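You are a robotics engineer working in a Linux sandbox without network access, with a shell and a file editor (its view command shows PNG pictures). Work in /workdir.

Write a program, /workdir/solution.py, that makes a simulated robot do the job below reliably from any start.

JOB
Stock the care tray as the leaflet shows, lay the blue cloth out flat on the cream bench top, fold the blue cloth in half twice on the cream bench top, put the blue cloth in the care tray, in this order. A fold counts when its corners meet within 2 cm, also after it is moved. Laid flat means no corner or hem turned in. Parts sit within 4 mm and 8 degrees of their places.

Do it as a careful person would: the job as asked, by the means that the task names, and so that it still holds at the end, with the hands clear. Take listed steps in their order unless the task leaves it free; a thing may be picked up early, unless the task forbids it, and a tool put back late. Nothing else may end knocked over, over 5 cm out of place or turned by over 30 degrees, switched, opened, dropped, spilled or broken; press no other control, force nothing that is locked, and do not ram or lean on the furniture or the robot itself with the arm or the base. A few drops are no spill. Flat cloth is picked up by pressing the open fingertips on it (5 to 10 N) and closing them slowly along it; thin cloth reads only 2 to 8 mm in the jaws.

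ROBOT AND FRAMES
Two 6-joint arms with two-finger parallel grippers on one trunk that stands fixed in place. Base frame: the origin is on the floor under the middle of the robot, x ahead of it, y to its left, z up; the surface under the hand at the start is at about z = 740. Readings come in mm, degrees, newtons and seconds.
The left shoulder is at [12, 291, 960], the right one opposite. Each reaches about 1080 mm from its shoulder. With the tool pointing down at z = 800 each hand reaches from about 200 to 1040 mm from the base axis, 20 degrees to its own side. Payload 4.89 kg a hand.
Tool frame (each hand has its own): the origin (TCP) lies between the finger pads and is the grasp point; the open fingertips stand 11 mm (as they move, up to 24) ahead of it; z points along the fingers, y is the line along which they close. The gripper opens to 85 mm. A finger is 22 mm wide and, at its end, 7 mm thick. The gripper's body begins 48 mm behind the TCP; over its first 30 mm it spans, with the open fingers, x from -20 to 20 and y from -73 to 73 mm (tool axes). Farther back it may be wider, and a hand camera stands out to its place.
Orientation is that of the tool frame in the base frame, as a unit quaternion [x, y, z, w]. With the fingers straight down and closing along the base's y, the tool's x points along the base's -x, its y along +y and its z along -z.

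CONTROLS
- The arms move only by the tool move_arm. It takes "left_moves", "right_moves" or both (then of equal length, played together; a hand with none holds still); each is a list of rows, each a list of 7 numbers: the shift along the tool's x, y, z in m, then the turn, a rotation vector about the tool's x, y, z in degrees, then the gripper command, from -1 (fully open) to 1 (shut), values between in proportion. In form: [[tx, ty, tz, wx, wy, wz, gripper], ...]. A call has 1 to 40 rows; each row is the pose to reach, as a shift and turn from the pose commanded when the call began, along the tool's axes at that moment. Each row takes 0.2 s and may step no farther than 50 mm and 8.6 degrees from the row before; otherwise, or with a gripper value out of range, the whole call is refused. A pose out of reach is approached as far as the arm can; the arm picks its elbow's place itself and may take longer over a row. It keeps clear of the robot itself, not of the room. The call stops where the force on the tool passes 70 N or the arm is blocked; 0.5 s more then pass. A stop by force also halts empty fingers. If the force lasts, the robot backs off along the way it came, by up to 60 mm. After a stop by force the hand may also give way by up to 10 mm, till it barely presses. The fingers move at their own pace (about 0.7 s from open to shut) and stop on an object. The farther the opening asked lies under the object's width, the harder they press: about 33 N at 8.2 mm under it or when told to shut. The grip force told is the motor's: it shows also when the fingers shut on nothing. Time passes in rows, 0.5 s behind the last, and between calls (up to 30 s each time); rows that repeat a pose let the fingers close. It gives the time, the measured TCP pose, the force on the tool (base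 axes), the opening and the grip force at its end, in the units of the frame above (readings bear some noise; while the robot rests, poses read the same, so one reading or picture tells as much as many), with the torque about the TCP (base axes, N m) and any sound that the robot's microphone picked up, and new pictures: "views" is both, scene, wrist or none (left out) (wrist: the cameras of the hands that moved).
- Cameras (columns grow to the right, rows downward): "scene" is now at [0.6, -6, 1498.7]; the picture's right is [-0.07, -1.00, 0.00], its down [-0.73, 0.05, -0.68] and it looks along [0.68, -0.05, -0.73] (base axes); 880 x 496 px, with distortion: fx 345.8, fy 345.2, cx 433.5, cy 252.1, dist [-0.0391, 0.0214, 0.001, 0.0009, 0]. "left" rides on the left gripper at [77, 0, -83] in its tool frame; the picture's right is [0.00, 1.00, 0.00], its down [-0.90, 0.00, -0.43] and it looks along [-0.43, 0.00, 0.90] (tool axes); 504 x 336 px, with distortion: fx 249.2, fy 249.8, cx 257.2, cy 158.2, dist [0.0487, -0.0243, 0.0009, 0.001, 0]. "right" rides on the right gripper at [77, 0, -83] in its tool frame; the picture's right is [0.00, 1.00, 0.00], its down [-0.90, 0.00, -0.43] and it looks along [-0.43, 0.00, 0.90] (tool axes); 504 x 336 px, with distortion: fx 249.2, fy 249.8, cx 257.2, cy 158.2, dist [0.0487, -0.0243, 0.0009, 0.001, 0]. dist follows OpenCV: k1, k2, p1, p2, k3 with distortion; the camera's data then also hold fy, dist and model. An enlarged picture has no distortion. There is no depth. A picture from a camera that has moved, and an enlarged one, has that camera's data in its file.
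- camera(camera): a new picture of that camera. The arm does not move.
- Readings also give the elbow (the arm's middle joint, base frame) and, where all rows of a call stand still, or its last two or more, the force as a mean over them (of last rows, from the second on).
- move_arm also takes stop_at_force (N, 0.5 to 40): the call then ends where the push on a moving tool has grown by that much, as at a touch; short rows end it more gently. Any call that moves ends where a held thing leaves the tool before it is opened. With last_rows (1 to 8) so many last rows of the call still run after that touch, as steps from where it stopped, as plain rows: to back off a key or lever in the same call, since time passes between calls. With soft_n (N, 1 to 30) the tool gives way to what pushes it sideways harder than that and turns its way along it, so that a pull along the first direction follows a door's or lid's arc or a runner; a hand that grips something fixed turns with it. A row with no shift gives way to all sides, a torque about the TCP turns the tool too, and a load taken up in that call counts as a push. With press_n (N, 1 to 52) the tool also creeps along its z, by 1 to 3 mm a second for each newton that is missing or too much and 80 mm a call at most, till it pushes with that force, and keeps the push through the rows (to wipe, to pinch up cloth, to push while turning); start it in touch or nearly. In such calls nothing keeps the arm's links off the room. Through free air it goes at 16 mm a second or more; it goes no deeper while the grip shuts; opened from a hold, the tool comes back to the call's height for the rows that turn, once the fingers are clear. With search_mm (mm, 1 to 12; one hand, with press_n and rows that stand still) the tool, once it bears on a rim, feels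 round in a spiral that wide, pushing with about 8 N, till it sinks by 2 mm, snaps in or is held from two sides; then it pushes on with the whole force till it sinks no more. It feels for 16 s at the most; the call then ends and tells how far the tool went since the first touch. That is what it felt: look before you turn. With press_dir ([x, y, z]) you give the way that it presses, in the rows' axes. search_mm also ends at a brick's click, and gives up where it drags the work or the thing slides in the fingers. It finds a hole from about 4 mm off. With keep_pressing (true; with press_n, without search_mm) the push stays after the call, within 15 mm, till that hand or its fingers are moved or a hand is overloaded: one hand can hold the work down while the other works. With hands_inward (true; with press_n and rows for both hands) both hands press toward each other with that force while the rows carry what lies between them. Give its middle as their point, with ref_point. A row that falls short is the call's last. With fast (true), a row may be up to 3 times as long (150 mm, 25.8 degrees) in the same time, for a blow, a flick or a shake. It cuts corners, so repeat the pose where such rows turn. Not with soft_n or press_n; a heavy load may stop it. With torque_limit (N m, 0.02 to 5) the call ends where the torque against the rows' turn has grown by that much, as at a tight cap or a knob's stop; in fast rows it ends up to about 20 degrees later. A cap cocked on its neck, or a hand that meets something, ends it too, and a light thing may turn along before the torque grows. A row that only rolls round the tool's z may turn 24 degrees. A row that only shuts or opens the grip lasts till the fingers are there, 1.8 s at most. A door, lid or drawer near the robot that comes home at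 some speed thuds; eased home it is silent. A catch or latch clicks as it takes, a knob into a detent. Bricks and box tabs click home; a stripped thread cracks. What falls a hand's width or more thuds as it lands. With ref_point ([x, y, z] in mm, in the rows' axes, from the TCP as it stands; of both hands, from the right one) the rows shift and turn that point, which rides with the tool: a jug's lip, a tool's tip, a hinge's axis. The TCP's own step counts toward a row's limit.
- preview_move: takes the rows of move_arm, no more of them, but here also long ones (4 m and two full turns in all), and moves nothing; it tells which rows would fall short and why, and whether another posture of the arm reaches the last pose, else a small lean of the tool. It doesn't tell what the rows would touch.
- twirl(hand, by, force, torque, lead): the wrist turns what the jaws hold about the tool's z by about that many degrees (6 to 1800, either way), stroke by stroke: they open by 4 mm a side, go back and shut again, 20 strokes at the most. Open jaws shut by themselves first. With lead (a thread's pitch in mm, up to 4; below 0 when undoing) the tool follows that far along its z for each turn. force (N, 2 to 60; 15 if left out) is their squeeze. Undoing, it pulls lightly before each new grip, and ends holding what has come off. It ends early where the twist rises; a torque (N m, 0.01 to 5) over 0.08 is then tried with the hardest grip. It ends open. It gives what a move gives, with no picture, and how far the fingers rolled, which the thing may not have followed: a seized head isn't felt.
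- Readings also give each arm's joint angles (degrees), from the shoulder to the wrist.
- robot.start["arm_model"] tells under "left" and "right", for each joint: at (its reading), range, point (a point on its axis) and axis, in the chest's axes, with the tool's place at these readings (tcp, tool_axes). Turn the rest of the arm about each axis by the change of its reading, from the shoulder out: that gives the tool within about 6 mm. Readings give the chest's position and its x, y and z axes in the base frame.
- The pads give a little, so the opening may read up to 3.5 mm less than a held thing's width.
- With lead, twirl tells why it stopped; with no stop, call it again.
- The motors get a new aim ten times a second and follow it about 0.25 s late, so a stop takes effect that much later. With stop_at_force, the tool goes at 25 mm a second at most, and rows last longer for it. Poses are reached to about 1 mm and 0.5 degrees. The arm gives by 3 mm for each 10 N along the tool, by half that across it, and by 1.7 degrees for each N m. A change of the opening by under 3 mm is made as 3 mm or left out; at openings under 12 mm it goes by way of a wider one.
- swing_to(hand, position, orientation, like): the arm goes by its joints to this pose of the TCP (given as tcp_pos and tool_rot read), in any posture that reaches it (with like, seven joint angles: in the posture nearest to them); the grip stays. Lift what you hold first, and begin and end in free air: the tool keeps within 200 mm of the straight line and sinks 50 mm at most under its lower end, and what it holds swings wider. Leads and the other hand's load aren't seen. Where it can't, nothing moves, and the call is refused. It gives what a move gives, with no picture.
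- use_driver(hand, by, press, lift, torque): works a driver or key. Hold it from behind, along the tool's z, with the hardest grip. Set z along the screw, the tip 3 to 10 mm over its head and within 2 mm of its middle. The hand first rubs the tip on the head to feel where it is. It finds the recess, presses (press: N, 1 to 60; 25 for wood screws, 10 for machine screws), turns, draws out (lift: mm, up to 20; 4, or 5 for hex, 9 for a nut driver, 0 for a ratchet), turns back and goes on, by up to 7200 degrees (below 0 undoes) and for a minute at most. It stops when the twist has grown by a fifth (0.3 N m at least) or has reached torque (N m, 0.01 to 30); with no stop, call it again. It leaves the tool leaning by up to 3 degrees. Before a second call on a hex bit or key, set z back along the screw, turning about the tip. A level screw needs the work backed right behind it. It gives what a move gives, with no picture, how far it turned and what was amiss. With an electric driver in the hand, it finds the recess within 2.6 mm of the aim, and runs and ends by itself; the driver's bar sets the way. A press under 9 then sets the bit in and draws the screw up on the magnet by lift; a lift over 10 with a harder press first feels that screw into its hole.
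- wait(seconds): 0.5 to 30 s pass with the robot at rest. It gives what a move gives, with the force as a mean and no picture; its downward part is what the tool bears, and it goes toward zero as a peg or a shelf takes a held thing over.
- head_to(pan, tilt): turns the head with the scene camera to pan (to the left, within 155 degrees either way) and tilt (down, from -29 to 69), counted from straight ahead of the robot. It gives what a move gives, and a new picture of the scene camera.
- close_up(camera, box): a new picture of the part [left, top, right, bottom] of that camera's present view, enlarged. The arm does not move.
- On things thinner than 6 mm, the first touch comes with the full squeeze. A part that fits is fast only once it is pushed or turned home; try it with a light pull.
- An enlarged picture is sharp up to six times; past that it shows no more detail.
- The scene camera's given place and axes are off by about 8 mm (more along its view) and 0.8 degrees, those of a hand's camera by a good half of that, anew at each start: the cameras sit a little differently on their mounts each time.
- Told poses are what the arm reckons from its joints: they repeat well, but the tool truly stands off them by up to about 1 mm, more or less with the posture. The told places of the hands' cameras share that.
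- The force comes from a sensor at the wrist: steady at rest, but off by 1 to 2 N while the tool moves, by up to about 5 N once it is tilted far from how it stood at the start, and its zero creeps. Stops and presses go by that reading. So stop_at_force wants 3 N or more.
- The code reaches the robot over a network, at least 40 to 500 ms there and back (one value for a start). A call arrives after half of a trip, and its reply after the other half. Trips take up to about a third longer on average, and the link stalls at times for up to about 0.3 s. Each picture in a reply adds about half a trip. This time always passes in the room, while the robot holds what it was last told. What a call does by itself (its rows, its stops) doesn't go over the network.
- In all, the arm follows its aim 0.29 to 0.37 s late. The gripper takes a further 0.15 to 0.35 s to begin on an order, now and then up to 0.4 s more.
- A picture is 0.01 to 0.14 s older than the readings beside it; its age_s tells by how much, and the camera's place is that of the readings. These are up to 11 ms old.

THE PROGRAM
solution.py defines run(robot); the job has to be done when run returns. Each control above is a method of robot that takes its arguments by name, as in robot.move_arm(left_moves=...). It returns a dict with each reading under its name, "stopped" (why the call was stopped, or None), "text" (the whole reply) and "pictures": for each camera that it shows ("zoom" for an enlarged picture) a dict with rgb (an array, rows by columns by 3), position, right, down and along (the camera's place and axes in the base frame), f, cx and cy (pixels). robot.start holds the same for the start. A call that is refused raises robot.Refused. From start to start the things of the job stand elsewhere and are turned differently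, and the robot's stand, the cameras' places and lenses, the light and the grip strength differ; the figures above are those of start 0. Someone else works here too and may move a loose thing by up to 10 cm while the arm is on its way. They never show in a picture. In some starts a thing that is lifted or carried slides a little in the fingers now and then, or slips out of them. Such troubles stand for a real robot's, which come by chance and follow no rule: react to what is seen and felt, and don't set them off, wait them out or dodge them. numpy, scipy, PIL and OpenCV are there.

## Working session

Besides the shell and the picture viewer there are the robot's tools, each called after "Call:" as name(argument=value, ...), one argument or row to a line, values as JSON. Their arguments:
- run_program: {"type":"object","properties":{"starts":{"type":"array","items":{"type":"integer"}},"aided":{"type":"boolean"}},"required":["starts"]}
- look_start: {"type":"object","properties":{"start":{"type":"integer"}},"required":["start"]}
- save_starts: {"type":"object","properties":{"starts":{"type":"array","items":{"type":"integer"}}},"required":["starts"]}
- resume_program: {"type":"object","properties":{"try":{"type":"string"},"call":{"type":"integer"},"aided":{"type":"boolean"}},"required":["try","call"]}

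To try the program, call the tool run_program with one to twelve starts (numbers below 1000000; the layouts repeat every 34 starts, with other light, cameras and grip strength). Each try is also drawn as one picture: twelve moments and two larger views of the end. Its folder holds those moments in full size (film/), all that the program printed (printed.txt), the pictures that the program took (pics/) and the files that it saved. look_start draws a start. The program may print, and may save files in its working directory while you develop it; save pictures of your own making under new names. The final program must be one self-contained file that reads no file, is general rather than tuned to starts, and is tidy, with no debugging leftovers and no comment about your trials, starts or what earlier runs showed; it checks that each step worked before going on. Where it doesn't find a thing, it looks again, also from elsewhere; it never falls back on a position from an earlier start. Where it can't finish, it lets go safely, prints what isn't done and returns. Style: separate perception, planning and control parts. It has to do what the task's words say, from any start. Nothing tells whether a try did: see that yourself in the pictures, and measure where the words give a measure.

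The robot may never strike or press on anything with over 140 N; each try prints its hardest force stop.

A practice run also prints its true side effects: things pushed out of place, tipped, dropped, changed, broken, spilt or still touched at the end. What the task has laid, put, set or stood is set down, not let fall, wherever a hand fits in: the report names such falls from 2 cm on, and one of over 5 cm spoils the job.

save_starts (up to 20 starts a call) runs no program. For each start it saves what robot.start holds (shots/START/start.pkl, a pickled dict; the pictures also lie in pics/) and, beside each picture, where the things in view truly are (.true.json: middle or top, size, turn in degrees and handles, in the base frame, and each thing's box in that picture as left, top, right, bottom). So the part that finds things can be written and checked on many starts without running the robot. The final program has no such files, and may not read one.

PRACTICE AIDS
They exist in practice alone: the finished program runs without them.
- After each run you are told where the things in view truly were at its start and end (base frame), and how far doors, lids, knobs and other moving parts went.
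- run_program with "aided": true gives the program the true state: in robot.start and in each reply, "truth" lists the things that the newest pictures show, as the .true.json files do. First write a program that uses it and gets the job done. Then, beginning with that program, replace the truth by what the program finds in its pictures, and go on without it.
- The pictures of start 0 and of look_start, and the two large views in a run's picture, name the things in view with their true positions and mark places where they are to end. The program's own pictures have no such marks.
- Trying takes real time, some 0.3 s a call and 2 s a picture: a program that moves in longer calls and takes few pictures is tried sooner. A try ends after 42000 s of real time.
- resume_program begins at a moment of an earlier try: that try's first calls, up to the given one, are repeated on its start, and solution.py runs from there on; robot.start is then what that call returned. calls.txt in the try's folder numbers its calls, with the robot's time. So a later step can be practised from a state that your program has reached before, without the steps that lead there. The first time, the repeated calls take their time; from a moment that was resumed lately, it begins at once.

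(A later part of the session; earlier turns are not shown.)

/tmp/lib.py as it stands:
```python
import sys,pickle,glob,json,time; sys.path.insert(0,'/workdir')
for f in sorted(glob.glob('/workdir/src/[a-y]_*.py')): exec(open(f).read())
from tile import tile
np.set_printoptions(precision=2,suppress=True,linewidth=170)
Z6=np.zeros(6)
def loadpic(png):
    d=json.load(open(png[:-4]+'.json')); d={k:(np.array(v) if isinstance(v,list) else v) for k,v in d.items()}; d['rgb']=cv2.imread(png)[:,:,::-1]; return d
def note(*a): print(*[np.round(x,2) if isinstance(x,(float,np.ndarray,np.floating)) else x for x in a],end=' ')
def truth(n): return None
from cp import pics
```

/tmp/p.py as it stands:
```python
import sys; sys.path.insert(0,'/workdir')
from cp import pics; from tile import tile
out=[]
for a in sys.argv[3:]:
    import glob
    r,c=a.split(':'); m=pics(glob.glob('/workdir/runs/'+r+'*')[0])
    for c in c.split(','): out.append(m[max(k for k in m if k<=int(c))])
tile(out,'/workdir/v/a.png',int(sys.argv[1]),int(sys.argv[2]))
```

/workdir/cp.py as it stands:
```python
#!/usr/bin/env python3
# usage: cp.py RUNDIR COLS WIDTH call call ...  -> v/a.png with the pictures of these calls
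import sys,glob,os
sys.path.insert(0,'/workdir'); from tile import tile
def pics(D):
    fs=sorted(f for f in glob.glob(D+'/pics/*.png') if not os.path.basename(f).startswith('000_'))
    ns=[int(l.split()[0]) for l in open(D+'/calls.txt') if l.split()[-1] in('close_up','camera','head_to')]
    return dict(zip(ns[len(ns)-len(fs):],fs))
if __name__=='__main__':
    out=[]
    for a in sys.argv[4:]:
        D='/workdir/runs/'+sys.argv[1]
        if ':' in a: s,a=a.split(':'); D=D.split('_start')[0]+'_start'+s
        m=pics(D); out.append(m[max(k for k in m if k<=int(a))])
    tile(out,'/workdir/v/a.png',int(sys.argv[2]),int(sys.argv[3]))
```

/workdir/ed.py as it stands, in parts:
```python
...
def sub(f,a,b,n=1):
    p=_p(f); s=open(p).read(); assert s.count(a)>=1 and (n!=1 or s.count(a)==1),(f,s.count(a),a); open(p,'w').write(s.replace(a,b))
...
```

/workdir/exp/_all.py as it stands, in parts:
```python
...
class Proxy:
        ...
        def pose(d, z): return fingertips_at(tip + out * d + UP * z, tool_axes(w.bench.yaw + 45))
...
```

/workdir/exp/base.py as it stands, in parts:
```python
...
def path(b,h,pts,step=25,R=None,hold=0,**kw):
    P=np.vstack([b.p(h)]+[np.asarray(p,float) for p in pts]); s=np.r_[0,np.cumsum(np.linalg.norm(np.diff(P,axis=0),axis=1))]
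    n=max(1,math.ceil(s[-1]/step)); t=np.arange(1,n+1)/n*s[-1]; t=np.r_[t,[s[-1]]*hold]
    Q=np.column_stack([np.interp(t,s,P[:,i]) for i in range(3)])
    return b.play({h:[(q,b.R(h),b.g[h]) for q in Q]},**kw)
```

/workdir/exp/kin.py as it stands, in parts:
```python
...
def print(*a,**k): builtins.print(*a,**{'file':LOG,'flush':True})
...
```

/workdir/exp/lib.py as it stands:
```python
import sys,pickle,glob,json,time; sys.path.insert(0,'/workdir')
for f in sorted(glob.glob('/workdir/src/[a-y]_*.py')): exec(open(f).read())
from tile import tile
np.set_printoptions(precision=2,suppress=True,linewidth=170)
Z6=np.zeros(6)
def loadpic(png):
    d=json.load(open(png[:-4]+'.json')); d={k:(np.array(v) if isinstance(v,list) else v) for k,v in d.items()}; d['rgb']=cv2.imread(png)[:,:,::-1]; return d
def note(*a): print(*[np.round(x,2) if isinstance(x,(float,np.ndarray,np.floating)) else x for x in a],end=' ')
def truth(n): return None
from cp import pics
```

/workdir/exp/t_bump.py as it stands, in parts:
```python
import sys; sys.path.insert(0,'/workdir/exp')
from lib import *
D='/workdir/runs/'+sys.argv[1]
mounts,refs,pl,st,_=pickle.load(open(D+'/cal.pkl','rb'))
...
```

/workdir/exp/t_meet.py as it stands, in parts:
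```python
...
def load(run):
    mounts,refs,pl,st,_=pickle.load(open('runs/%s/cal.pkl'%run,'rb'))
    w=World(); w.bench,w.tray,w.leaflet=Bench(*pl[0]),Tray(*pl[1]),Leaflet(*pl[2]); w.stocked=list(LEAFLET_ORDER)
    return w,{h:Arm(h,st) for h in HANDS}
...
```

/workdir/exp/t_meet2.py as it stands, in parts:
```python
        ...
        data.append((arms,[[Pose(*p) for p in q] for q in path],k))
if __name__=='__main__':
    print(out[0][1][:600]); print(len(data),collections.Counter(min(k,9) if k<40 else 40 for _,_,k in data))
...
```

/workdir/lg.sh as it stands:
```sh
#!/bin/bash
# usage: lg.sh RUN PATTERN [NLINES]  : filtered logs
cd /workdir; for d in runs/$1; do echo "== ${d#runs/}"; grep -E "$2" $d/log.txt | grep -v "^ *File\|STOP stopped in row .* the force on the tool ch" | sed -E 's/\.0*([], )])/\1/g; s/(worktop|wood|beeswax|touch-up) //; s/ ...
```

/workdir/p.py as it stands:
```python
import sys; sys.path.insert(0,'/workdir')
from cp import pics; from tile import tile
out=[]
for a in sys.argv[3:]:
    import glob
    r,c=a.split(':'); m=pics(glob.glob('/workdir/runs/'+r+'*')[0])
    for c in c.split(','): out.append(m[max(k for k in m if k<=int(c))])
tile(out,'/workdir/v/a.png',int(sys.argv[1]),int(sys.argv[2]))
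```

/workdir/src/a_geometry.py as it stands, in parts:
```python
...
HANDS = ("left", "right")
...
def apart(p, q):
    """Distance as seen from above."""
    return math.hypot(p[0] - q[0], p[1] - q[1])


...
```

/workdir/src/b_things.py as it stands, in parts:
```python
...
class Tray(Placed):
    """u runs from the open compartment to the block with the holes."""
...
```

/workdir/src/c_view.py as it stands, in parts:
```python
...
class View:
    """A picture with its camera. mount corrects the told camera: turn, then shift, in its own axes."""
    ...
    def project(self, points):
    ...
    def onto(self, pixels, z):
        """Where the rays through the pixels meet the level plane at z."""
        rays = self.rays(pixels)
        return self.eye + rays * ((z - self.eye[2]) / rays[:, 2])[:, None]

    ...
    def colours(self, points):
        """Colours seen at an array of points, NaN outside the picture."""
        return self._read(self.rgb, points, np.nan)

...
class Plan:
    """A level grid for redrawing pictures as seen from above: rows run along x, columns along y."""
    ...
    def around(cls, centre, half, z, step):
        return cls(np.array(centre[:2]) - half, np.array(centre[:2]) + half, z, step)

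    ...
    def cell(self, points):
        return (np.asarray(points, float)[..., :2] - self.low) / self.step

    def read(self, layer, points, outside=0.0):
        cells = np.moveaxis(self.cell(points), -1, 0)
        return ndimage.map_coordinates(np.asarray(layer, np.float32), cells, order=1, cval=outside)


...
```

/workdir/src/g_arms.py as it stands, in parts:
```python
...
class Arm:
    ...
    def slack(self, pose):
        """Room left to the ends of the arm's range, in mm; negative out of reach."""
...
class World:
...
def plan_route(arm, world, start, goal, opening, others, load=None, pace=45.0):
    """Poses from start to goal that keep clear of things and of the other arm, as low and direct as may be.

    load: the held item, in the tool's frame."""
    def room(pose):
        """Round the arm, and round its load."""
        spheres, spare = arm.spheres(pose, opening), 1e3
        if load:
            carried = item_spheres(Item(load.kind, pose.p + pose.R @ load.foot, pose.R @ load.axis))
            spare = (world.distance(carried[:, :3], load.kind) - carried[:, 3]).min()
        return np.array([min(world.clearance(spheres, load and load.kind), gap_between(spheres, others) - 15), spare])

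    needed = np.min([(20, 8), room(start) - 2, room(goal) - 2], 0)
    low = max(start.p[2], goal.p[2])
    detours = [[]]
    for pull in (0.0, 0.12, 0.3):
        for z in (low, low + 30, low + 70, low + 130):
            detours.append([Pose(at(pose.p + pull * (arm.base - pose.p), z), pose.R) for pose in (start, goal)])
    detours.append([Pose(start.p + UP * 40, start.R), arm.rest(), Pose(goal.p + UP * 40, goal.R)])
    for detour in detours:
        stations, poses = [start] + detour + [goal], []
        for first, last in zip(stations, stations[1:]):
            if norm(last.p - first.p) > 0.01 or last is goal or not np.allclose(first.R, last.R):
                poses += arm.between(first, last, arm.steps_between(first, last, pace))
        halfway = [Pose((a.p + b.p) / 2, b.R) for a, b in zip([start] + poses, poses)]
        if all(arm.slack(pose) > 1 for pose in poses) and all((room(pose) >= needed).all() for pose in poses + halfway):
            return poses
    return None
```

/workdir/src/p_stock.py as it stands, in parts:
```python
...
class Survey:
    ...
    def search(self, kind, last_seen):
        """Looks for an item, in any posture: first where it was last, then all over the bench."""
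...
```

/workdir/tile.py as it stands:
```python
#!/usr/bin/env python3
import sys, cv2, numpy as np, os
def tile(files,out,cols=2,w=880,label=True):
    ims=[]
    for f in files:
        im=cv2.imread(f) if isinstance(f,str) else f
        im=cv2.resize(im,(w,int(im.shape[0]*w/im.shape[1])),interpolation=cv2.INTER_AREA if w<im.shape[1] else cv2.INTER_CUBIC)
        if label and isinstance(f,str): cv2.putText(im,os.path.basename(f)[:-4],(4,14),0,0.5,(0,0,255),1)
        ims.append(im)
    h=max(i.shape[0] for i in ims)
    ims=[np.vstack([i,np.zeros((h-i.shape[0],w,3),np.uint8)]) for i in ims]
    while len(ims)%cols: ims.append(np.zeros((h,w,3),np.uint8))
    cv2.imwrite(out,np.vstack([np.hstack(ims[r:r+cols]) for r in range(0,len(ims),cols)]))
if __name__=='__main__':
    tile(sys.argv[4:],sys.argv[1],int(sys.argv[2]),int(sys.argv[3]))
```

View /workdir/v/a.png

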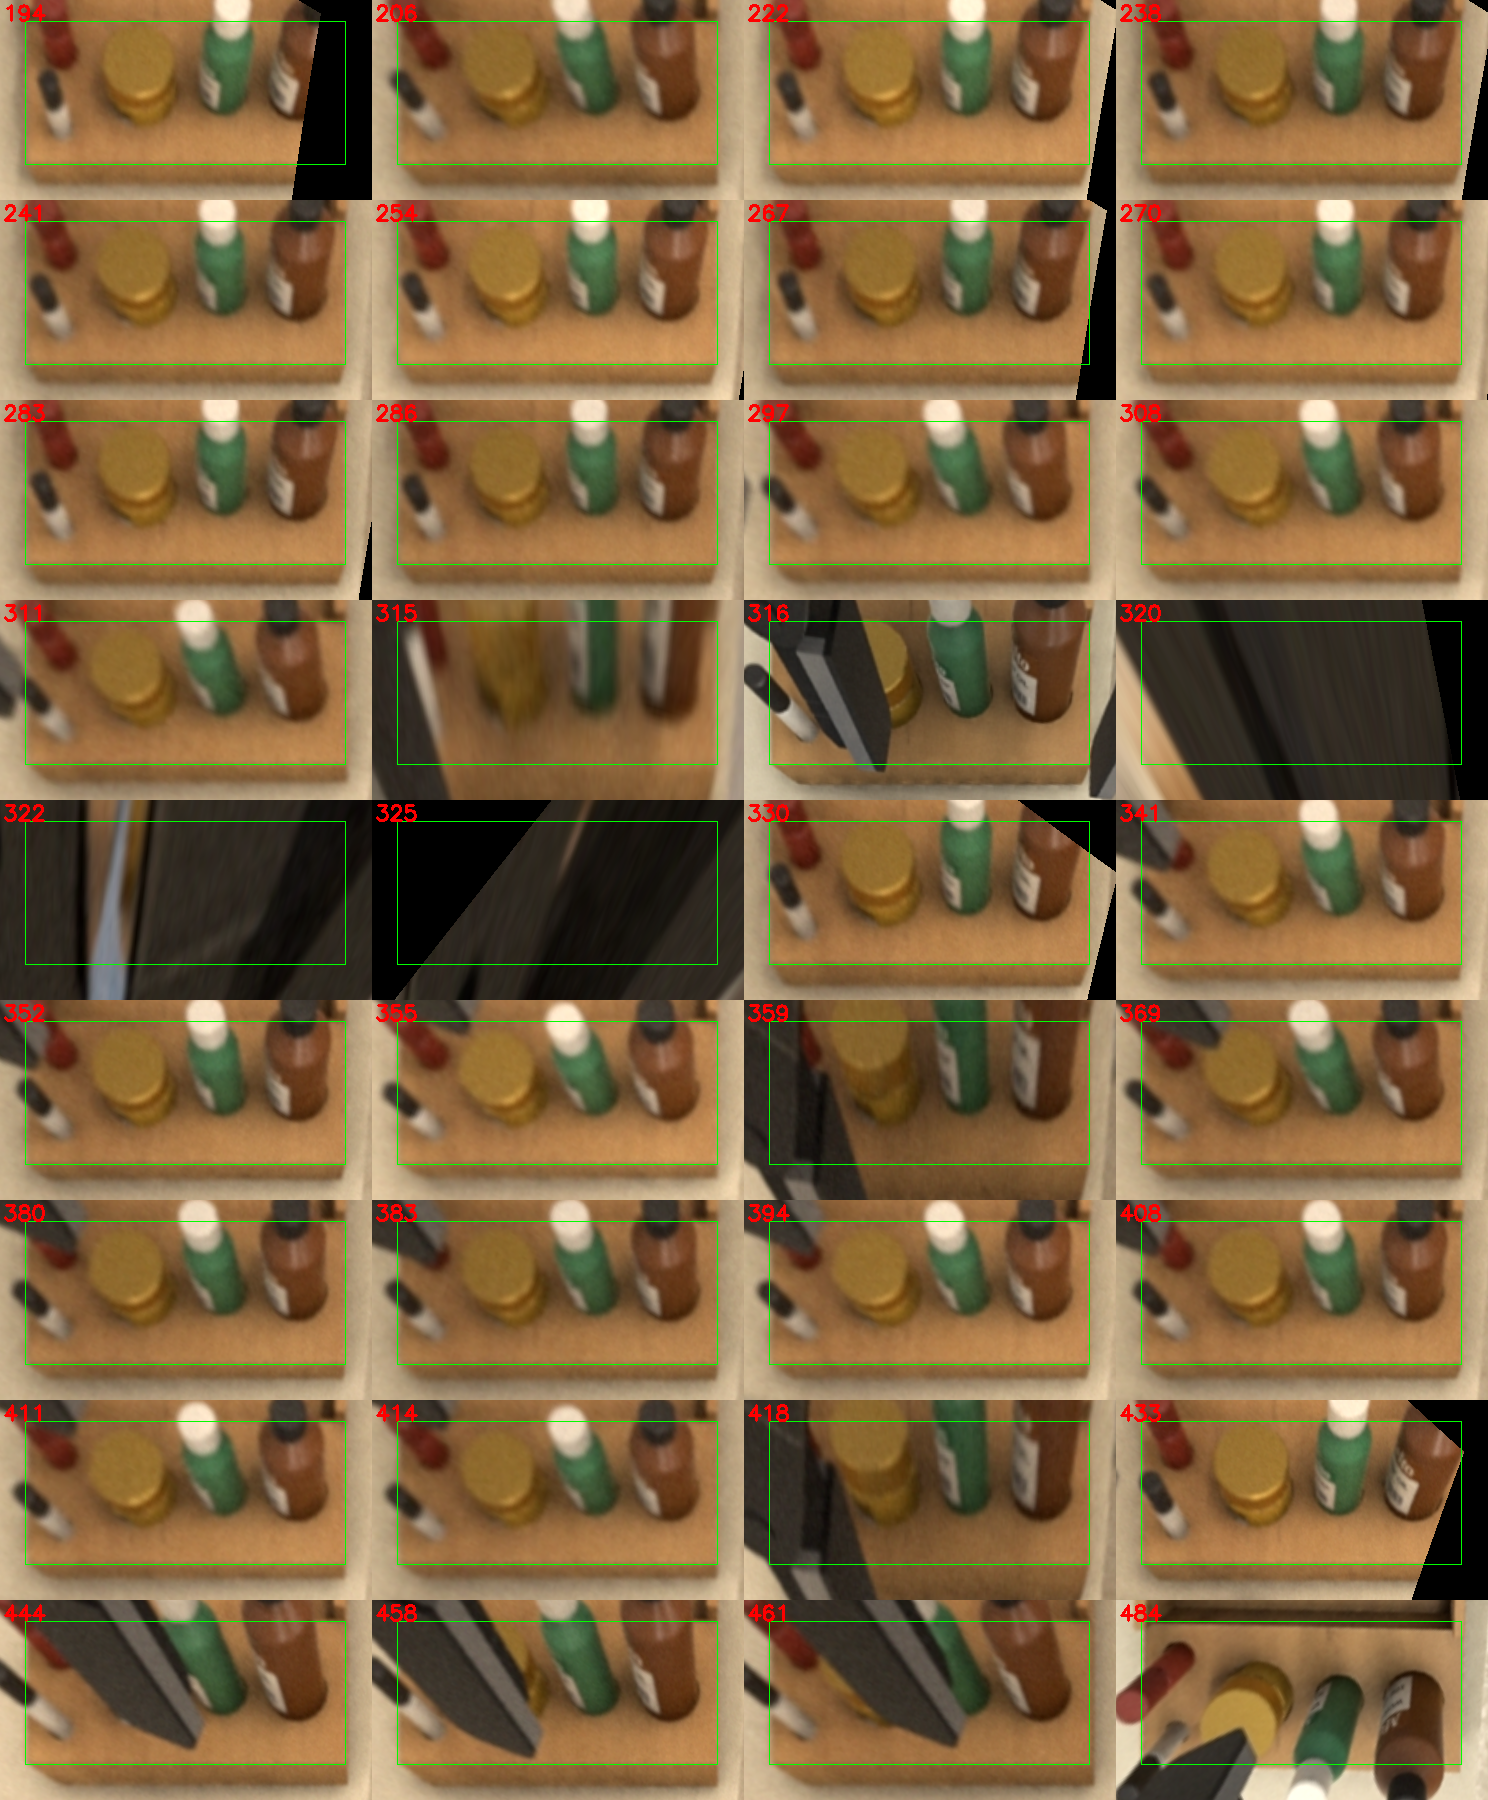

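```bash
cd /workdir && sed -n 460,490p runs/076_start61/calls.txt | paste -sd' '; tail -12 runs/076_start61/log.txt | cut -c1-200; python3 p.py 3 520 076_start61:472,475,476,479,484,485; cat res.sh; cat exp/g1.py; cat mk.sh
```

```text
460 876.2 s move_arm 461 876.6 s camera 462 877.1 s close_up 463 881.0 s move_arm 464 886.2 s move_arm 465 887.9 s move_arm 466 890.4 s move_arm 467 891.9 s move_arm 468 892.2 s camera 469 892.7 s camera 470 895.6 s move_arm 471 899.3 s move_arm 472 903.3 s move_arm 473 903.6 s camera 474 911.9 s move_arm 475 913.4 s head_to 476 919.0 s move_arm 477 921.5 s move_arm 478 921.8 s camera 479 922.3 s close_up 480 924.4 s move_arm 481 927.5 s move_arm 482 931.5 s move_arm 483 934.2 s move_arm 484 934.5 s camera 485 935.0 s close_up 486 938.8 s move_arm
  866 #454 SHIFT ((0.00 0.00 [2.3,0.6,2.2]) (0.00 0.00 [1.8,1.1,2.2]))
  876 #462 TRUE 0.27 [[508.,192.,743.],[512.,189.,736.],[511.,185.,734.],[519.,187.,737.]]
  876 #462 edge 38 [529.7,257.9,740.] -0.01
  876 #462 CLASP 25.2 [[-14.,184.],[-19.,46.],[132.,39.],[131.,186.]] true [[-22.,47.,3.],[-18.,44.,-4.],[-19.,40.,-6.],[-11.,42.,-3.]]
  892 #469 agrees 0 213
  899 #471 scooped (10/40 10/26)
  903 #473 clasped ((4.50 6.84) (3.20 2.54)) [[-20.,51.,15.],[-17.,46.,12.],[-19.,42.,12.],[-7.,43.,7.]]
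  922 #479 PIC 479 hang [[1.,-58.,-6.],[-0.,-62.,-11.],[-0.,-66.,-9.],[-0.,-65.,-20.]]
  934 #485 TRUE 0.26 [[605.,-134.,756.],[608.,-139.,749.],[604.,-144.,747.],[604.,-141.,747.]]
  934 #485 edge 30 [529.6,-64.3,740.] -0.01
  934 #485 GAP stow 13 [2,3,1,0] [[-0.,3.,0.],[4.,5.,2.],[1.,10.,9.]] sil [145.,147.,146.,149.] [143.,143.,144.,146.] 1.90 0.26
  934 #485 DONE
#!/bin/bash
# usage: res.sh NAME RUNDIR... : build solution.py for resuming; calibrations of all given runs are embedded
cd /workdir; N=$1; shift
python3 - "$@" > exp/_pre.py <<'P'
import sys,pickle,base64
out=[]
for r in sys.argv[1:]:
    s=int(r.split('_start')[1]); cal=pickle.load(open('runs/%s/cal.pkl'%r,'rb'))
    if len(cal)>3: st=cal[3]
    else:
        st=pickle.load(open('shots/%d/start.pkl'%s,'rb')); st={'arm_model':st['arm_model'],'chest position':st['chest position'],'pictures':{'scene':{'position':st['pictures']['scene']['position']}}}
    out.append((cal[:3],st,cal[4] if len(cal)>4 else False))
print('import base64\nPRE=pickle.loads(base64.b64decode(%r))'%base64.b64encode(pickle.dumps(out)))
print('''
class Proxy:
    def __init__(self, robot, start): self._r, self.start = robot, start
    def __getattr__(self, k): return getattr(self._r, k)
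def resumed(robot):
    T = robot.head_to(pan=-5, tilt=48)["truth"]
    c = [t for t in T if t["name"] == "care tray" and "centre" in t][0]
    (mounts, refs, pl), st, stocked = min(PRE, key=lambda e: apart(e[0][2][1][0], c["centre"]) * 0.1 + abs(wrap(e[0][2][1][1] - c["yaw"])))
    world = World(); control = Control(Proxy(robot, {**robot.start, **st}), world); survey = Survey(control); _N[0] = 1
    control.mounts, survey.references = mounts, refs
    world.bench, world.tray, world.leaflet = Bench(*pl[0]), Tray(at(c["centre"], BENCH_Z), c["yaw"]), Leaflet(*pl[2])
    control.rest(); T = control.call("camera", camera="scene")["truth"]
    for k in LEAFLET_ORDER:
        t = truth(k.name)
        if stocked: world.stocked.append(k)
        elif t: world.items[k] = Item(k, at(t["centre"], BENCH_Z), UP)
    return control, survey
''')
P
cat exp/_pre.py exp/$N.py > exp/_all.py; ./mk.sh _all
def run(robot):
    try:
        control, survey = resumed(robot); Folding(control, survey).run(); note("DONE"); control.rest()
    except Exception:
        note(traceback.format_exc())
#!/bin/bash
cd /workdir; cat src/[a-x]_*.py src/z_debug.py exp/$1.py > solution.py; python3 -c "exec(open('solution.py').read().replace('open(\"log.txt\"','open(\"/dev/null\"'))" && date
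```

View /workdir/v/a.png

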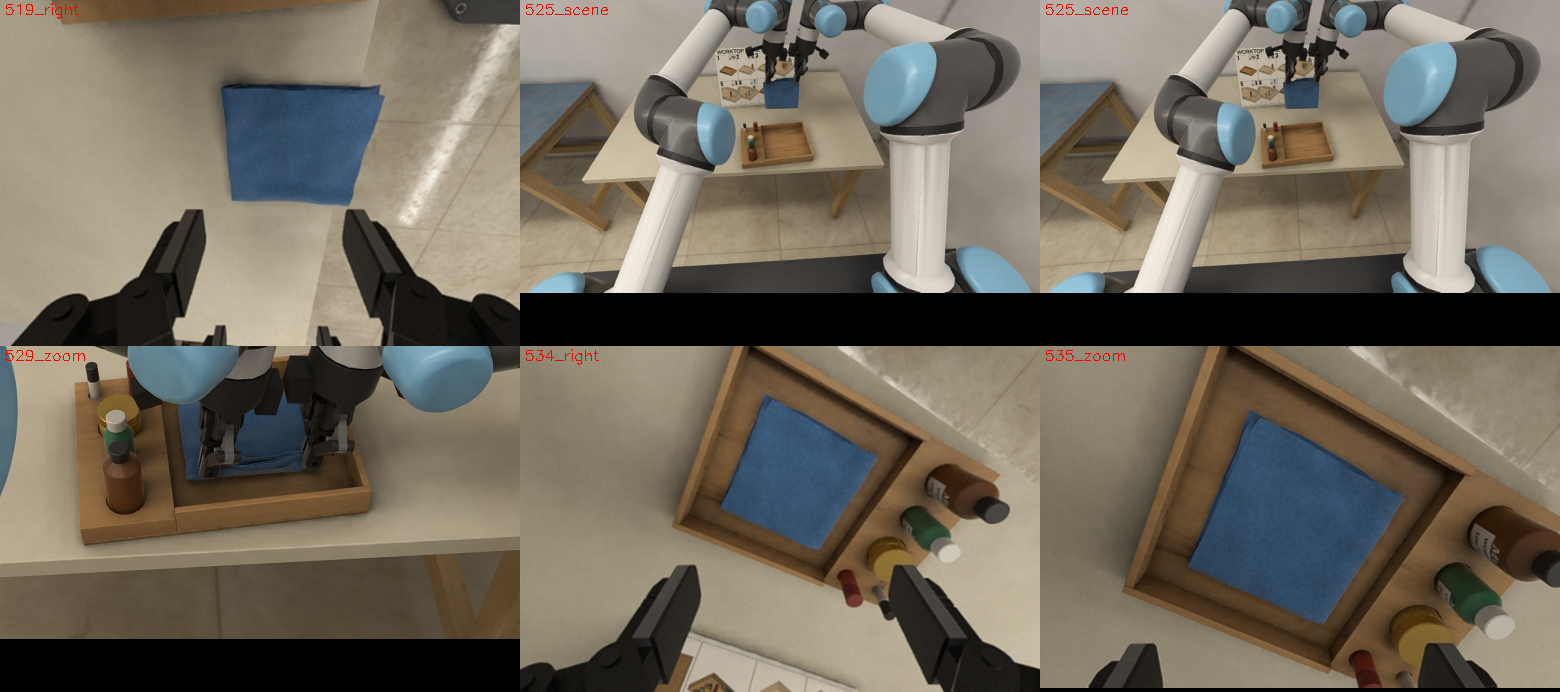

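```bash
cd /workdir && cat > exp/t_bump2.py <<'EOF'
import sys; sys.path.insert(0,'/workdir/exp')
from lib import *
D='/workdir/runs/'+sys.argv[1]
mounts,refs,pl,st,_=pickle.load(open(D+'/cal.pkl','rb'))
tray=Tray(*pl[1]); out=[]; print(pl[1])
for n in map(int,sys.argv[2:]):
    f=pics(D)[n]
    cam=f.split('_')[-1][:-4]
    if cam=='zoom': cam=pics(D)[n-1].split('_')[-1][:-4]
    v=View(loadpic(f),cam,mounts[cam])
    u,w=np.mgrid[-180:180:0.9,-135:135:0.9]
    P=tray.centre+np.stack([u,w,np.where(u>55,30,40)],-1)@tray.axes
    im=v.colours(P)
    im=np.ascontiguousarray(np.nan_to_num(im*1.3).clip(0,255)[:,:,::-1].astype(np.uint8))
    c=lambda a,b:(int((b+135)/.9),int((a+180)/.9))
    cv2.rectangle(im,c(-155,-112),c(155,112),(0,255,0),1); cv2.putText(im,str(n)+cam,(3,20),0,0.7,(0,0,255),2); out.append(im)
cv2.imwrite('/workdir/v/a.png',np.hstack(out))
EOF
python3 exp/t_bump2.py 076_start61 469 475 479 484
```

```text
(array([669.72, -27.1 , 740.  ]), 94.50134081982911)
```

View /workdir/v/a.png

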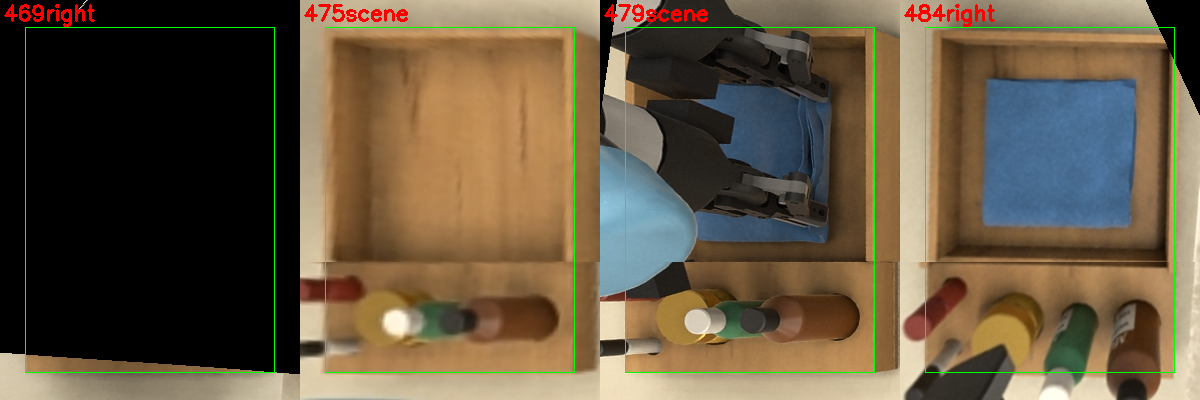

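```bash
cd /workdir && cat src/h_grasps.py; cat ed.py
```

```text
Grasp = namedtuple("Grasp", "cost hand yaw pitch seat_yaw")


def open_for(kind):
    return 2 * kind.radius + 16


def grasp_pose(kind, foot, yaw, pitch, lift=0.0):
    return Pose(foot + UP * (kind.hold + lift + 0.2 * pitch), tool_axes(yaw, pitch))


def grasp_room(arm, world, kind, foot, yaw, pitch):
    """Clearance for coming down on an upright item; negative if the arm cannot."""
    poses = [grasp_pose(kind, foot, yaw, pitch, lift) for lift in (0, 35, kind.height - kind.hold + 50)]
    if min(arm.slack(pose) for pose in poses) < 12:
        return -1e3
    return min(world.clearance(arm.spheres(pose, open_for(kind)), kind) for pose in poses)


def crowding(room):
    return 3.0 * max(0.0, 16.0 - room)


def plan_grasps(arms, world, item, seat, turn=None):
    """Ways to take an upright item to a seat, the best first; turn is the one that its label asks for."""
    kind, yaws, plans = item.kind, np.arange(-180, 180, 10), []
    for arm, pitch in itertools.product(arms.values(), (0, 10, 20, 30)):
        if len(plans) > 200 and pitch:
            continue
        takes = [(yaw, grasp_room(arm, world, kind, item.foot, yaw, pitch)) for yaw in yaws]
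        seats = [(yaw, grasp_room(arm, world, kind, seat, yaw, pitch)) for yaw in yaws]
        facings = [bearing(place - arm.base) for place in (item.foot, seat)]
        for (yaw, room), (seat_yaw, seat_room) in itertools.product(takes, seats):
            if min(room, seat_room) > 2:
                cost = (crowding(room) + crowding(seat_room) + 1.5 * pitch + 0.02 * apart(seat, arm.base)
                        + 0.04 * (abs(wrap(yaw - facings[0])) + abs(wrap(seat_yaw - facings[1]))))
                if turn is not None:
                    left = wrap(turn - (seat_yaw - yaw))
                    seat_yaw, cost = (seat_yaw + left, cost) if abs(left) <= 5 else (seat_yaw, cost + 15 + 0.1 * abs(left))
                plans.append(Grasp(cost, arm.hand, float(yaw), pitch, float(seat_yaw)))
    return sorted(plans)


def plan_stroke(arms, world, kind, turn):
    """Hand, pitch, first and last yaw for as much of a turn of a seated item as there is room for."""
    seat, best = world.tray.hole(kind, Tray.FLOOR), None
    for arm, pitch in itertools.product(arms.values(), (0, 15)):
        facing = bearing(seat - arm.base)
        yaws = facing + math.copysign(1, turn) * np.arange(-150, 151, 5)
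        free = [grasp_room(arm, world, kind, seat, yaw, pitch) > 5 for yaw in yaws]
        for i in np.flatnonzero(free):
            span = min(abs(turn), 5.0 * (len(list(itertools.takewhile(bool, free[i:]))) - 1))
            last = yaws[i] + math.copysign(span, turn)
            merit = span - pitch - 0.02 * abs((yaws[i] + last) / 2 - facing)
            if span > 0 and (best is None or merit > best[0]):
                best = (merit, arm.hand, pitch, float(yaws[i]), float(last))
    return best and best[1:]


def plan_relay(arms, world, item):
    """A grasp and a place on the bench from where the item can be taken to its hole, or None."""
    seat = world.tray.hole(item.kind, Tray.FLOOR)
    for place in world.roomy_places((item.foot + seat) / 2, item.kind)[:12]:
        first = plan_grasps(arms, world, item, place)
        if first and plan_grasps(arms, world, Item(item.kind, place, UP), seat):
            return first[0], place
    return None


def grip_width(item, closing):
    """The item's size along the line on which the fingers close."""
    return item.kind.height if abs(item.axis @ closing) > 0.7 else 2 * item.kind.radius


def fallen_grasp(item, turn, pitch, offset):
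    """The pose that takes a fallen item with the fingertips just clear of what it lies on.

    turn and pitch count from its axis; offset is from its middle, the way that the hand faces."""
    along = bearing(item.axis)
    axes, slant = tool_axes(along + turn, pitch), rotation(heading(along - 90) * rise_of(item.axis))
    depth = min(8, item.kind.radius - 11 * abs(axes[2, 0]) - 2) / -axes[2, 2]
    reach = offset * heading(along + turn) + axes[:, 2] * (depth - fingertip_lead(grip_width(item, slant @ axes[:, 1])))
    return Pose(middle_of(item) + slant @ reach, slant @ axes)


def fits_from_above(arm, world, kind, pose, opening, margin=0.5):
    poses = [Pose(pose.p + UP * height, pose.R) for height in (0, 25, 70)]
    return all(arm.slack(each) > 8 and world.clearance(arm.spheres(each, opening), kind) > margin for each in poses)


def plan_putting(arm, world, item, take, places, standing):
    """The pose that puts a fallen item down on one of the places: standing, or lying so that it can be stood up."""
    kind, along = item.kind, bearing(item.axis)
    raised = rotation(heading(along - 90) * (90 * standing - rise_of(item.axis)))
    for place, aside in itertools.product(places, (0, -45, 45) if standing else (130, 230)):
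        turn = rotation(UP * (bearing(place - arm.base) + aside - along)) @ raised
        middle = place + UP * (kind.height / 2 if standing else kind.radius)
        put = Pose(middle + turn @ (take.p - middle_of(item)), turn @ take.R)
        if fits_from_above(arm, world, kind, put, FULL_OPENING, 4):
            return put
    return None


def plan_righting(arms, world, item, margin=0.5):
    """How to take a fallen item and put it down: upright if that can be, else lying so that it can be righted.

    Returns the hand, the pose and the opening to take it with and the pose to put it down in, or None."""
    kind, places = item.kind, world.roomy_places(item.foot, item.kind)[:25]
    grasps = [(0, pitch, 0.1 * kind.height) for pitch in (-52, -42)]
    grasps += [(turn, pitch, way * share * kind.height) for share in (0.1, -0.1, -0.3) for pitch in (0, 25, -25)
               for turn, way in ((0, 1), (180, -1))]
    if kind.height < FULL_OPENING - 8:
        grasps += itertools.product((90, -90), (0, 20), (0, 6.5, -6.5))
    for turn, pitch, offset in grasps:
        take = fallen_grasp(item, turn, pitch, offset)
        for play, arm in itertools.product((13, 7), sorted(arms.values(), key=lambda arm: apart(arm.base, item.foot))):
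            opening = grip_width(item, take.R[:, 1]) + play
            put = (fits_from_above(arm, world, kind, take, opening, margin)
                   and plan_putting(arm, world, item, take, places, pitch < -40))
            if put:
                return arm.hand, take, opening, put
    return None


def plan_nudge(arms, world, item, length=35.0):
    """How to drag a fallen item out into the open under the fingertips: hand, opening, first and last pose. Or None."""
    kind, along, spine = item.kind, bearing(item.axis), item_spheres(item)[:, :3]
    ways = sorted(map(heading, along + np.arange(0, 360, 45)),
                  key=lambda way: -min(world.distance(spine + length * way, kind).min(), world.bench.inset(spine + length * way).min()))
    height = kind.radius / max(apart(item.axis, (0, 0)), 0.6)
    for way, (turn, opening), lean, arm in itertools.product(ways[:3], ((0, kind.radius), (180, kind.radius), (0, 0), (180, 0), (90, 0), (-90, 0)),
                                                             (0, 20), arms.values()):
        axes = leaned(tool_axes(along + turn), bearing(-way), lean)
        touch = middle_of(item) - axes[:, 2] * height + way * (0 if opening else 4)
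        poses = [fingertips_at(touch + way * shift, axes, opening) for shift in (0, length)]
        if all(fits_from_above(arm, world, kind, pose, opening) for pose in poses):
            return arm.hand, opening, poses
    return None
def _p(f): return f if f.endswith('.py') else '/workdir/src/'+f+'.py'
def sub(f,a,b,n=1):
    p=_p(f); s=open(p).read(); assert s.count(a)>=1 and (n!=1 or s.count(a)==1),(f,s.count(a),a); open(p,'w').write(s.replace(a,b))
def cut(f,a,b,new):
    p=_p(f); s=open(p).read(); i=s.index(a); j=s.index(b,i) if b else len(s); open(p,'w').write(s[:i]+new+s[j:])
```

```bash
cd /workdir && python3 - <<'EOF'
from ed import *
sub('g_arms','''    needed = np.min([(20, 8), room(start) - 2, room(goal) - 2], 0)
    low =''','''    def needed(pose, growth):
        """No more room than the ends have, but for what it grows by with the distance from them."""
        return np.min([(20, 8)] + [spare + growth * apart(pose.p, end) for end, spare in ends], 0)

    ends = [(pose.p, room(pose) - 2) for pose in (start, goal)]
    low =''')
sub('g_arms','''    for detour in detours:
        stations''','''    for growth, detour in itertools.product((0.25, 0.0), detours):
        stations''')
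sub('g_arms','''        if all(arm.slack(pose) > 1 for pose in poses) and all((room(pose) >= needed).all() for pose in poses + halfway):''',
'''        if (all(arm.slack(pose) > 1 for pose in poses)
                and all((room(pose) >= needed(pose, growth)).all() for pose in poses + halfway)):''')
EOF
W=175 ./lg.sh '07[56]_*' 'GAP (fold|stow)|scooped|FLAT|BOTCH' | sed -E 's/^[0-9]+ #[0-9]+ //; s/GAP //; s/ sil \[[0-9,]*\]//; s/ 0\.[0-9]+$//' | paste -sd' ' | sed 's/== /\n/g; s/scooped/|/g'
```

```text
075_start44 FLAT | (30/40 0/40) fold ((5 [-3,-4,1]) (13 [-5,-4,11])) [298,141,301,140] 4.38 | (-0/46 10/40) fold 14 [1,2,0,3] [[4,-2,0],[13,6,2],[3,3,11]] [145,152,151,142] 4.76 | (0/46 0/40) stow 18 [0,2,1,3] [[-14,10,1],[-12,13,2],[-2,9,10]] [141,143,139,155] 8.61 
075_start45 FLAT | (30/52 -0/40) fold ((3 [-0,-3,1]) (4 [4,1,1])) [288,142,301,137] 6.40 | (10/46 20/33) fold 9 [2,1,0,3] [[-2,1,1],[2,0,6],[-3,3,8]] [145,149,152,141] 4.41 | (10/46 20/33) stow 11 [2,1,0,3] [[4,1,1],[-0,-4,4],[-5,2,8]] [151,148,149,144] 4.74 
075_start46 FLAT | (10/33 0/26) fold ((8 [5,-3,6]) (19 [-9,1,17])) [296,143,299,141] 8.68 | (-10/33 10/26) fold 16 [1,0,3,2] [[-2,-5,3],[-3,3,5],[-8,-5,13]] [150,149,146,142] 3.02 | (-30/40 -0/26) stow 13 [1,0,3,2] [[0,0,3],[11,0,4],[2,8,10]] [142,144,144,148] 3.14 
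075_start47 FLAT | (-0/33 10/26) fold ((10 [8,2,6]) (6 [-4,0,5])) [292,140,300,140] 5.05 | (-0/26 10/26) fold 17 [0,1,2,3] [[1,14,0],[3,4,1],[2,-2,5]] [146,149,153,140] 7.90 | (-20/33 0/26) stow 14 [1,0,2,3] [[-13,2,4],[-12,0,4],[-13,2,6]] [149,147,142,149] 2.02 
075_start48 FLAT | (0/46 0/40) fold ((15 [-9,-7,9]) (10 [2,5,8])) [291,144,297,145] 6.90 | (-10/40 0/40) fold 12 [3,0,2,1] [[0,-7,1],[1,-2,1],[0,0,11]] [142,149,152,145] 4.68 | (-20/40 -0/40) stow 14 [3,2,0,1] [[-1,-3,1],[-12,5,4],[-4,2,9]] [142,145,141,158] 6.11 BOTCHED it does not lie folded in the tray FLAT | (0/46 0/40) fold ((17 [-10,-3,13]) (6 [-6,2,1])) [289,137,298,141] 6.66 | (-10/40 0/40) fold 10 [0,1,2,3] [[-1,9,5],[1,5,6],[-4,1,6]] [139,153,151,143] 3.81 | (-20/40 -0/40) stow 12 [0,1,3,2] [[7,1,8],[2,8,8],[5,-3,11]] [141,144,144,154] 5.24 
075_start49 FLAT | (10/40 -20/52) fold ((20 [-14,-3,14]) (3 [2,2,0])) [293,134,299,138] 7.19 | (-10/52 -0/52) | (0/46 10/52) 
075_start50 FLAT | (10/40 -0/26) fold ((4 [-0,4,1]) (11 [-8,-3,7])) [296,142,300,136] 3.92 | (-0/33 10/26) fold 21 [0,2,3,1] [[19,0,0],[-2,3,0],[13,-2,11]] [147,158,150,150] 3.20 | (0/33 0/26) stow 31 [2,3,0,1] [[3,23,1],[-6,29,8],[3,4,12]] [154,144,155,147] 10 BOTCHED it does not lie folded in the tray FLAT | (10/40 -0/26) fold ((11 [3,-5,9]) (11 [3,4,10])) [292,144,305,142] 6.44 | (-0/33 10/26) fold 9 [3,1,2,0] [[-3,0,2],[-2,2,2],[-6,4,6]] [145,148,147,139] 3.07 | (-0/33 10/26) stow 12 [3,2,1,0] [[2,2,1],[3,3,2],[6,9,6]] [142,144,143,146] 2.65 
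075_start51 FLAT | (20/40 -0/26) fold ((8 [-4,-5,4]) (8 [2,-1,8])) [292,142,302,142] 4.01 | (-0/40 10/26) fold 15 [2,1,0,3] [[-5,4,1],[6,1,3],[-7,2,10]] [141,150,152,140] 4.22 | (-0/40 10/26) stow 15 [1,2,0,3] [[-9,-3,0],[-2,-9,2],[-1,4,10]] [147,145,140,153] 4.34 
075_start52 FLAT | (30/52 0/40) fold ((8 [8,-2,1]) (16 [-14,-2,8])) [294,141,305,131] 12 | (10/52 20/33) fold 11 [2,3,0,1] [[1,5,0],[-3,-1,4],[4,8,4]] [140,154,149,142] 6.44 | (10/46 20/33) stow 11 [3,2,1,0] [[0,-1,2],[10,-4,3],[4,2,4]] [144,145,143,151] 3.23 
075_start53 FLAT | (30/52 -0/40) fold ((6 [3,-5,0]) (13 [-6,-2,11])) [290,136,296,139] 3.90 | (-0/46 10/40) fold 12 [0,1,3,2] [[5,1,0],[10,2,0],[3,-2,9]] [147,141,145,142] 4.62 | (0/52 10/40) stow 14 [3,0,1,2] [[0,8,1],[-3,5,1],[-3,8,11]] [143,148,148,139] 4.63 
075_start54 FLAT | (30/40 -0/40) fold ((2 [-2,1,0]) (8 [6,4,3])) [286,136,304,138] 7.18 | (10/46 20/33) fold 8 [0,1,2,3] [[-1,-2,0],[-1,-2,6],[-2,3,6]] [144,148,149,144] 3.41 | (-0/52 -0/40) stow 9 [0,1,2,3] [[0,1,1],[1,-1,5],[6,4,5]] [141,145,143,148] 2.05 
075_start55 FLAT | (-0/33 -0/26) fold ((7 [4,0,6]) (13 [-10,4,8])) [292,143,302,135] 6.59 | (-10/26 10/26) fold 14 [3,1,2,0] [[3,9,2],[0,-5,4],[0,-4,5]] [147,145,148,147] 2.19 | (-10/26 0/26) stow 14 [1,3,2,0] [[-12,3,0],[-14,2,2],[-12,5,6]] [143,144,143,151] 3.68 
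076_start56 FLAT | (40/40 10/40) fold ((8 [3,4,6]) (7 [-4,6,2])) [293,142,297,139] 5.99 | (10/46 20/33) fold 12 [2,3,1,0] [[-4,3,0],[3,10,3],[5,6,7]] [144,149,151,145] 3.92 | (10/52 10/40) stow 13 [2,3,1,0] [[0,3,0],[11,-3,2],[6,-2,3]] [143,145,143,154] 5.60 
076_start57 FLAT | (10/40 0/26) fold ((8 [3,-2,7]) (16 [-10,1,12])) [294,142,300,138] 4.75 | (0/33 10/26) fold 12 [0,2,1,3] [[1,8,0],[-3,-3,4],[-5,1,8]] [137,152,148,143] 7.08 | (0/33 0/26) stow 19 [0,2,1,3] [[15,-4,0],[3,1,7],[3,7,9]] [141,143,144,149] 7.53 
076_start58 FLAT | (30/40 10/40) fold ((9 [6,2,6]) (14 [-8,3,11])) [294,141,302,141] 3.57 | (-0/46 10/40) fold 9 [3,1,2,0] [[5,-2,2],[4,-7,2],[0,-9,3]] [143,151,148,143] 3.48 | (0/46 0/40) stow 8 [3,2,1,0] [[-1,-4,2],[2,-5,3],[-3,1,4]] [146,146,148,147] 2.71 
076_start59 FLAT | (10/40 10/26) fold ((4 [-2,0,4]) (9 [5,-1,7])) [293,142,305,142] 9.17 | (-0/33 10/26) fold 9 [2,0,1,3] [[0,0,2],[1,4,2],[-5,7,3]] [146,147,147,143] 3.65 | (-0/33 10/26) stow 11 [2,0,1,3] [[3,-1,1],[4,-2,1],[11,3,1]] [139,143,143,148] 3.88 
076_start60 FLAT | (20/46 -0/40) fold ((8 [-8,2,1]) (18 [-13,-0,12])) [293,141,302,133] 6.19 | (0/46 10/40) | (-10/46 10/40) fold 17 [0,3,1,2] [[4,8,1],[7,4,10],[5,0,16]] [147,147,153,145] 3.53 | (-0/46 -0/40) stow 14 [0,3,1,2] [[5,-1,0],[8,-4,8],[6,-2,13]] [146,148,140,150] 4.11 
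076_start61 FLAT | (-20/52 10/26) fold ((9 [9,1,1]) (21 [-9,5,18])) [289,143,302,138] 9.23 | (0/46 10/26) | (0/40 10/26) fold 16 [2,3,1,0] [[-3,9,0],[-4,3,1],[-7,0,12]] [148,150,148,141] 6 | (10/40 10/26) stow 13 [2,3,1,0] [[-0,3,0],[4,5,2],[1,10,9]] [143,143,144,146] 1.90 
076_start62 FLAT | (10/40 -0/26) fold ((9 [8,-4,2]) (21 [-11,5,17])) [291,143,302,140] 5.57 | (0/33 10/26) fold 12 [2,3,1,0] [[4,7,0],[2,6,1],[2,-1,9]] [144,152,150,145] 6.08 | (-0/33 10/26) stow 11 [2,3,1,0] [[2,-2,0],[4,-1,1],[1,-1,11]] [147,146,144,146] 2.98 
076_start63 FLAT | (40/40 10/40) fold ((17 [0,-10,14]) (12 [-8,-3,8])) [297,138,302,130] 8.53 | (10/46 20/33) fold 25 [0,3,2,1] [[-9,-3,3],[6,5,4],[-8,12,21]] [133,149,154,143] 5.41 | (10/52 10/40) stow 33 [0,2,3,1] [[15,-7,3],[1,7,9],[26,12,16]] [139,142,141,151] 7.23 
076_start64 FLAT | (10/46 0/40) fold ((21 [-10,-7,17]) (8 [6,1,5])) [293,141,303,140] 4.58 | (-10/40 -0/40) fold 19 [0,3,2,1] [[-2,5,1],[6,2,3],[0,8,17]] [144,146,151,145] 3.53 | (-10/40 -0/40) stow 16 [0,3,2,1] [[2,2,2],[2,-7,4],[8,1,14]] [144,143,147,145] 2.88 
076_start65 FLAT | (0/40 0/26) fold ((9 [-7,-6,1]) (7 [-6,-4,0])) [289,139,299,134] 9.53 | (-10/33 10/26) fold 18 [0,3,1,2] [[-2,8,0],[-8,-0,13],[-3,-1,15]] [145,150,152,146] 7.78 | (-10/33 0/26) stow 16 [3,0,1,2] [[-8,-1,2],[-5,7,13],[-4,-1,14]] [147,147,145,148] 2.78 
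076_start77 FLAT | (10/40 10/26) fold ((10 [-9,0,5]) (4 [3,1,2])) [294,138,300,140] 5.45 | (0/33 10/26) fold 12 [0,3,2,1] [[1,9,1],[5,5,3],[-5,5,10]] [140,148,148,147] 3.65 | (-0/33 -0/26) stow 8 [0,3,2,1] [[5,1,2],[4,-3,4],[2,5,6]] [139,144,144,148] 3.75 
076_start83 FLAT | (10/40 -20/52) fold ((8 [7,-3,0]) (12 [-9,-1,8])) [290,135,304,139] 7.01 | (-10/46 -0/46) fold 14 [0,1,3,2] [[4,-3,1],[6,-12,4],[7,-6,5]] [147,149,149,146] 2.54 | (10/40 10/46) stow 10 [0,1,2,3] [[4,1,2],[6,3,5],[9,1,5]] [143,148,142,145] 4.69
```

```bash
cd /workdir && cat > exp/t_corner.py <<'EOF'
import sys,re; sys.path.insert(0,'/workdir/exp')
from lib import *
def cases(globs,tag='stow'):
    for g in globs:
      for D in sorted(glob.glob('/workdir/runs/'+g)):
        try: mounts,refs,pl,st,_=pickle.load(open(D+'/cal.pkl','rb')); L=open(D+'/log.txt').read().split('\n')
        except Exception: continue
        P=pics(D)
        for i,l in enumerate(L):
            m=re.search(r'#(\d+) GAP %s (\d+) '%tag,l)
            if not m: continue
            n=int(m[1]); t=[x for x in L[:i] if 'TRUE' in x][-1]; C=np.array(eval(t[t.index('[['):]))
            cam=P[n-1].split('_')[-1][:-4] if n-1 in P else None
            if cam not in HANDS or n not in P: continue
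            v=View(loadpic(P[n]),cam,mounts[cam]); w=View(loadpic(P[n-1]),cam,mounts[cam])
            yield D.split('/')[-1].replace('_start','/'),int(m[2]),C,v,w,refs[cam]
if __name__=='__main__':
    out=[]
    for name,gap,C,v,w,ref in cases(sys.argv[2:],sys.argv[1]):
        z=C[:,2].min()+3
        plan=Plan.around(C.mean(0),45,z,0.4); im=np.nan_to_num(v.colours(plan.points))
        g=im[...,2]; b=im[...,2]>im[...,0]*1.3; m=np.median(g[b]); im=np.ascontiguousarray(np.dstack([((g/m-1)*330+150).clip(0,255)]*3).astype(np.uint8))
        for c in C:
            q=plan.cell(v.onto(v.project(c),z)[0]); cv2.circle(im,(int(q[1]),int(q[0])),2,(0,0,255),-1)
        cv2.putText(im,'%s %d'%(name,gap),(3,16),0,0.55,(0,200,0),2); out.append((gap,im[:225,:225]))
    out=[o[1] for o in sorted(out,key=lambda o:-o[0])]
    while len(out)%7: out.append(out[0]*0)
    cv2.imwrite('/workdir/v/a.png',np.vstack([np.hstack(out[i:i+7]) for i in range(0,len(out),7)])); print(len(out))
EOF
python3 exp/t_corner.py stow '06[5-9]_*' '07*'
```

```text
28
numpy/_core/fromnumeric.py:3860: RuntimeWarning: Mean of empty slice.
  return _methods._mean(a, axis=axis, dtype=dtype,
numpy/_core/_methods.py:144: RuntimeWarning: invalid value encountered in divide
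  ret = ret.dtype.type(ret / rcount)
/workdir/exp/t_corner.py:22: RuntimeWarning: invalid value encountered in cast
  g=im[...,2]; b=im[...,2]>im[...,0]*1.3; m=np.median(g[b]); im=np.ascontiguousarray(np.dstack([((g/m-1)*330+150).clip(0,255)]*3).astype(np.uint8))
```

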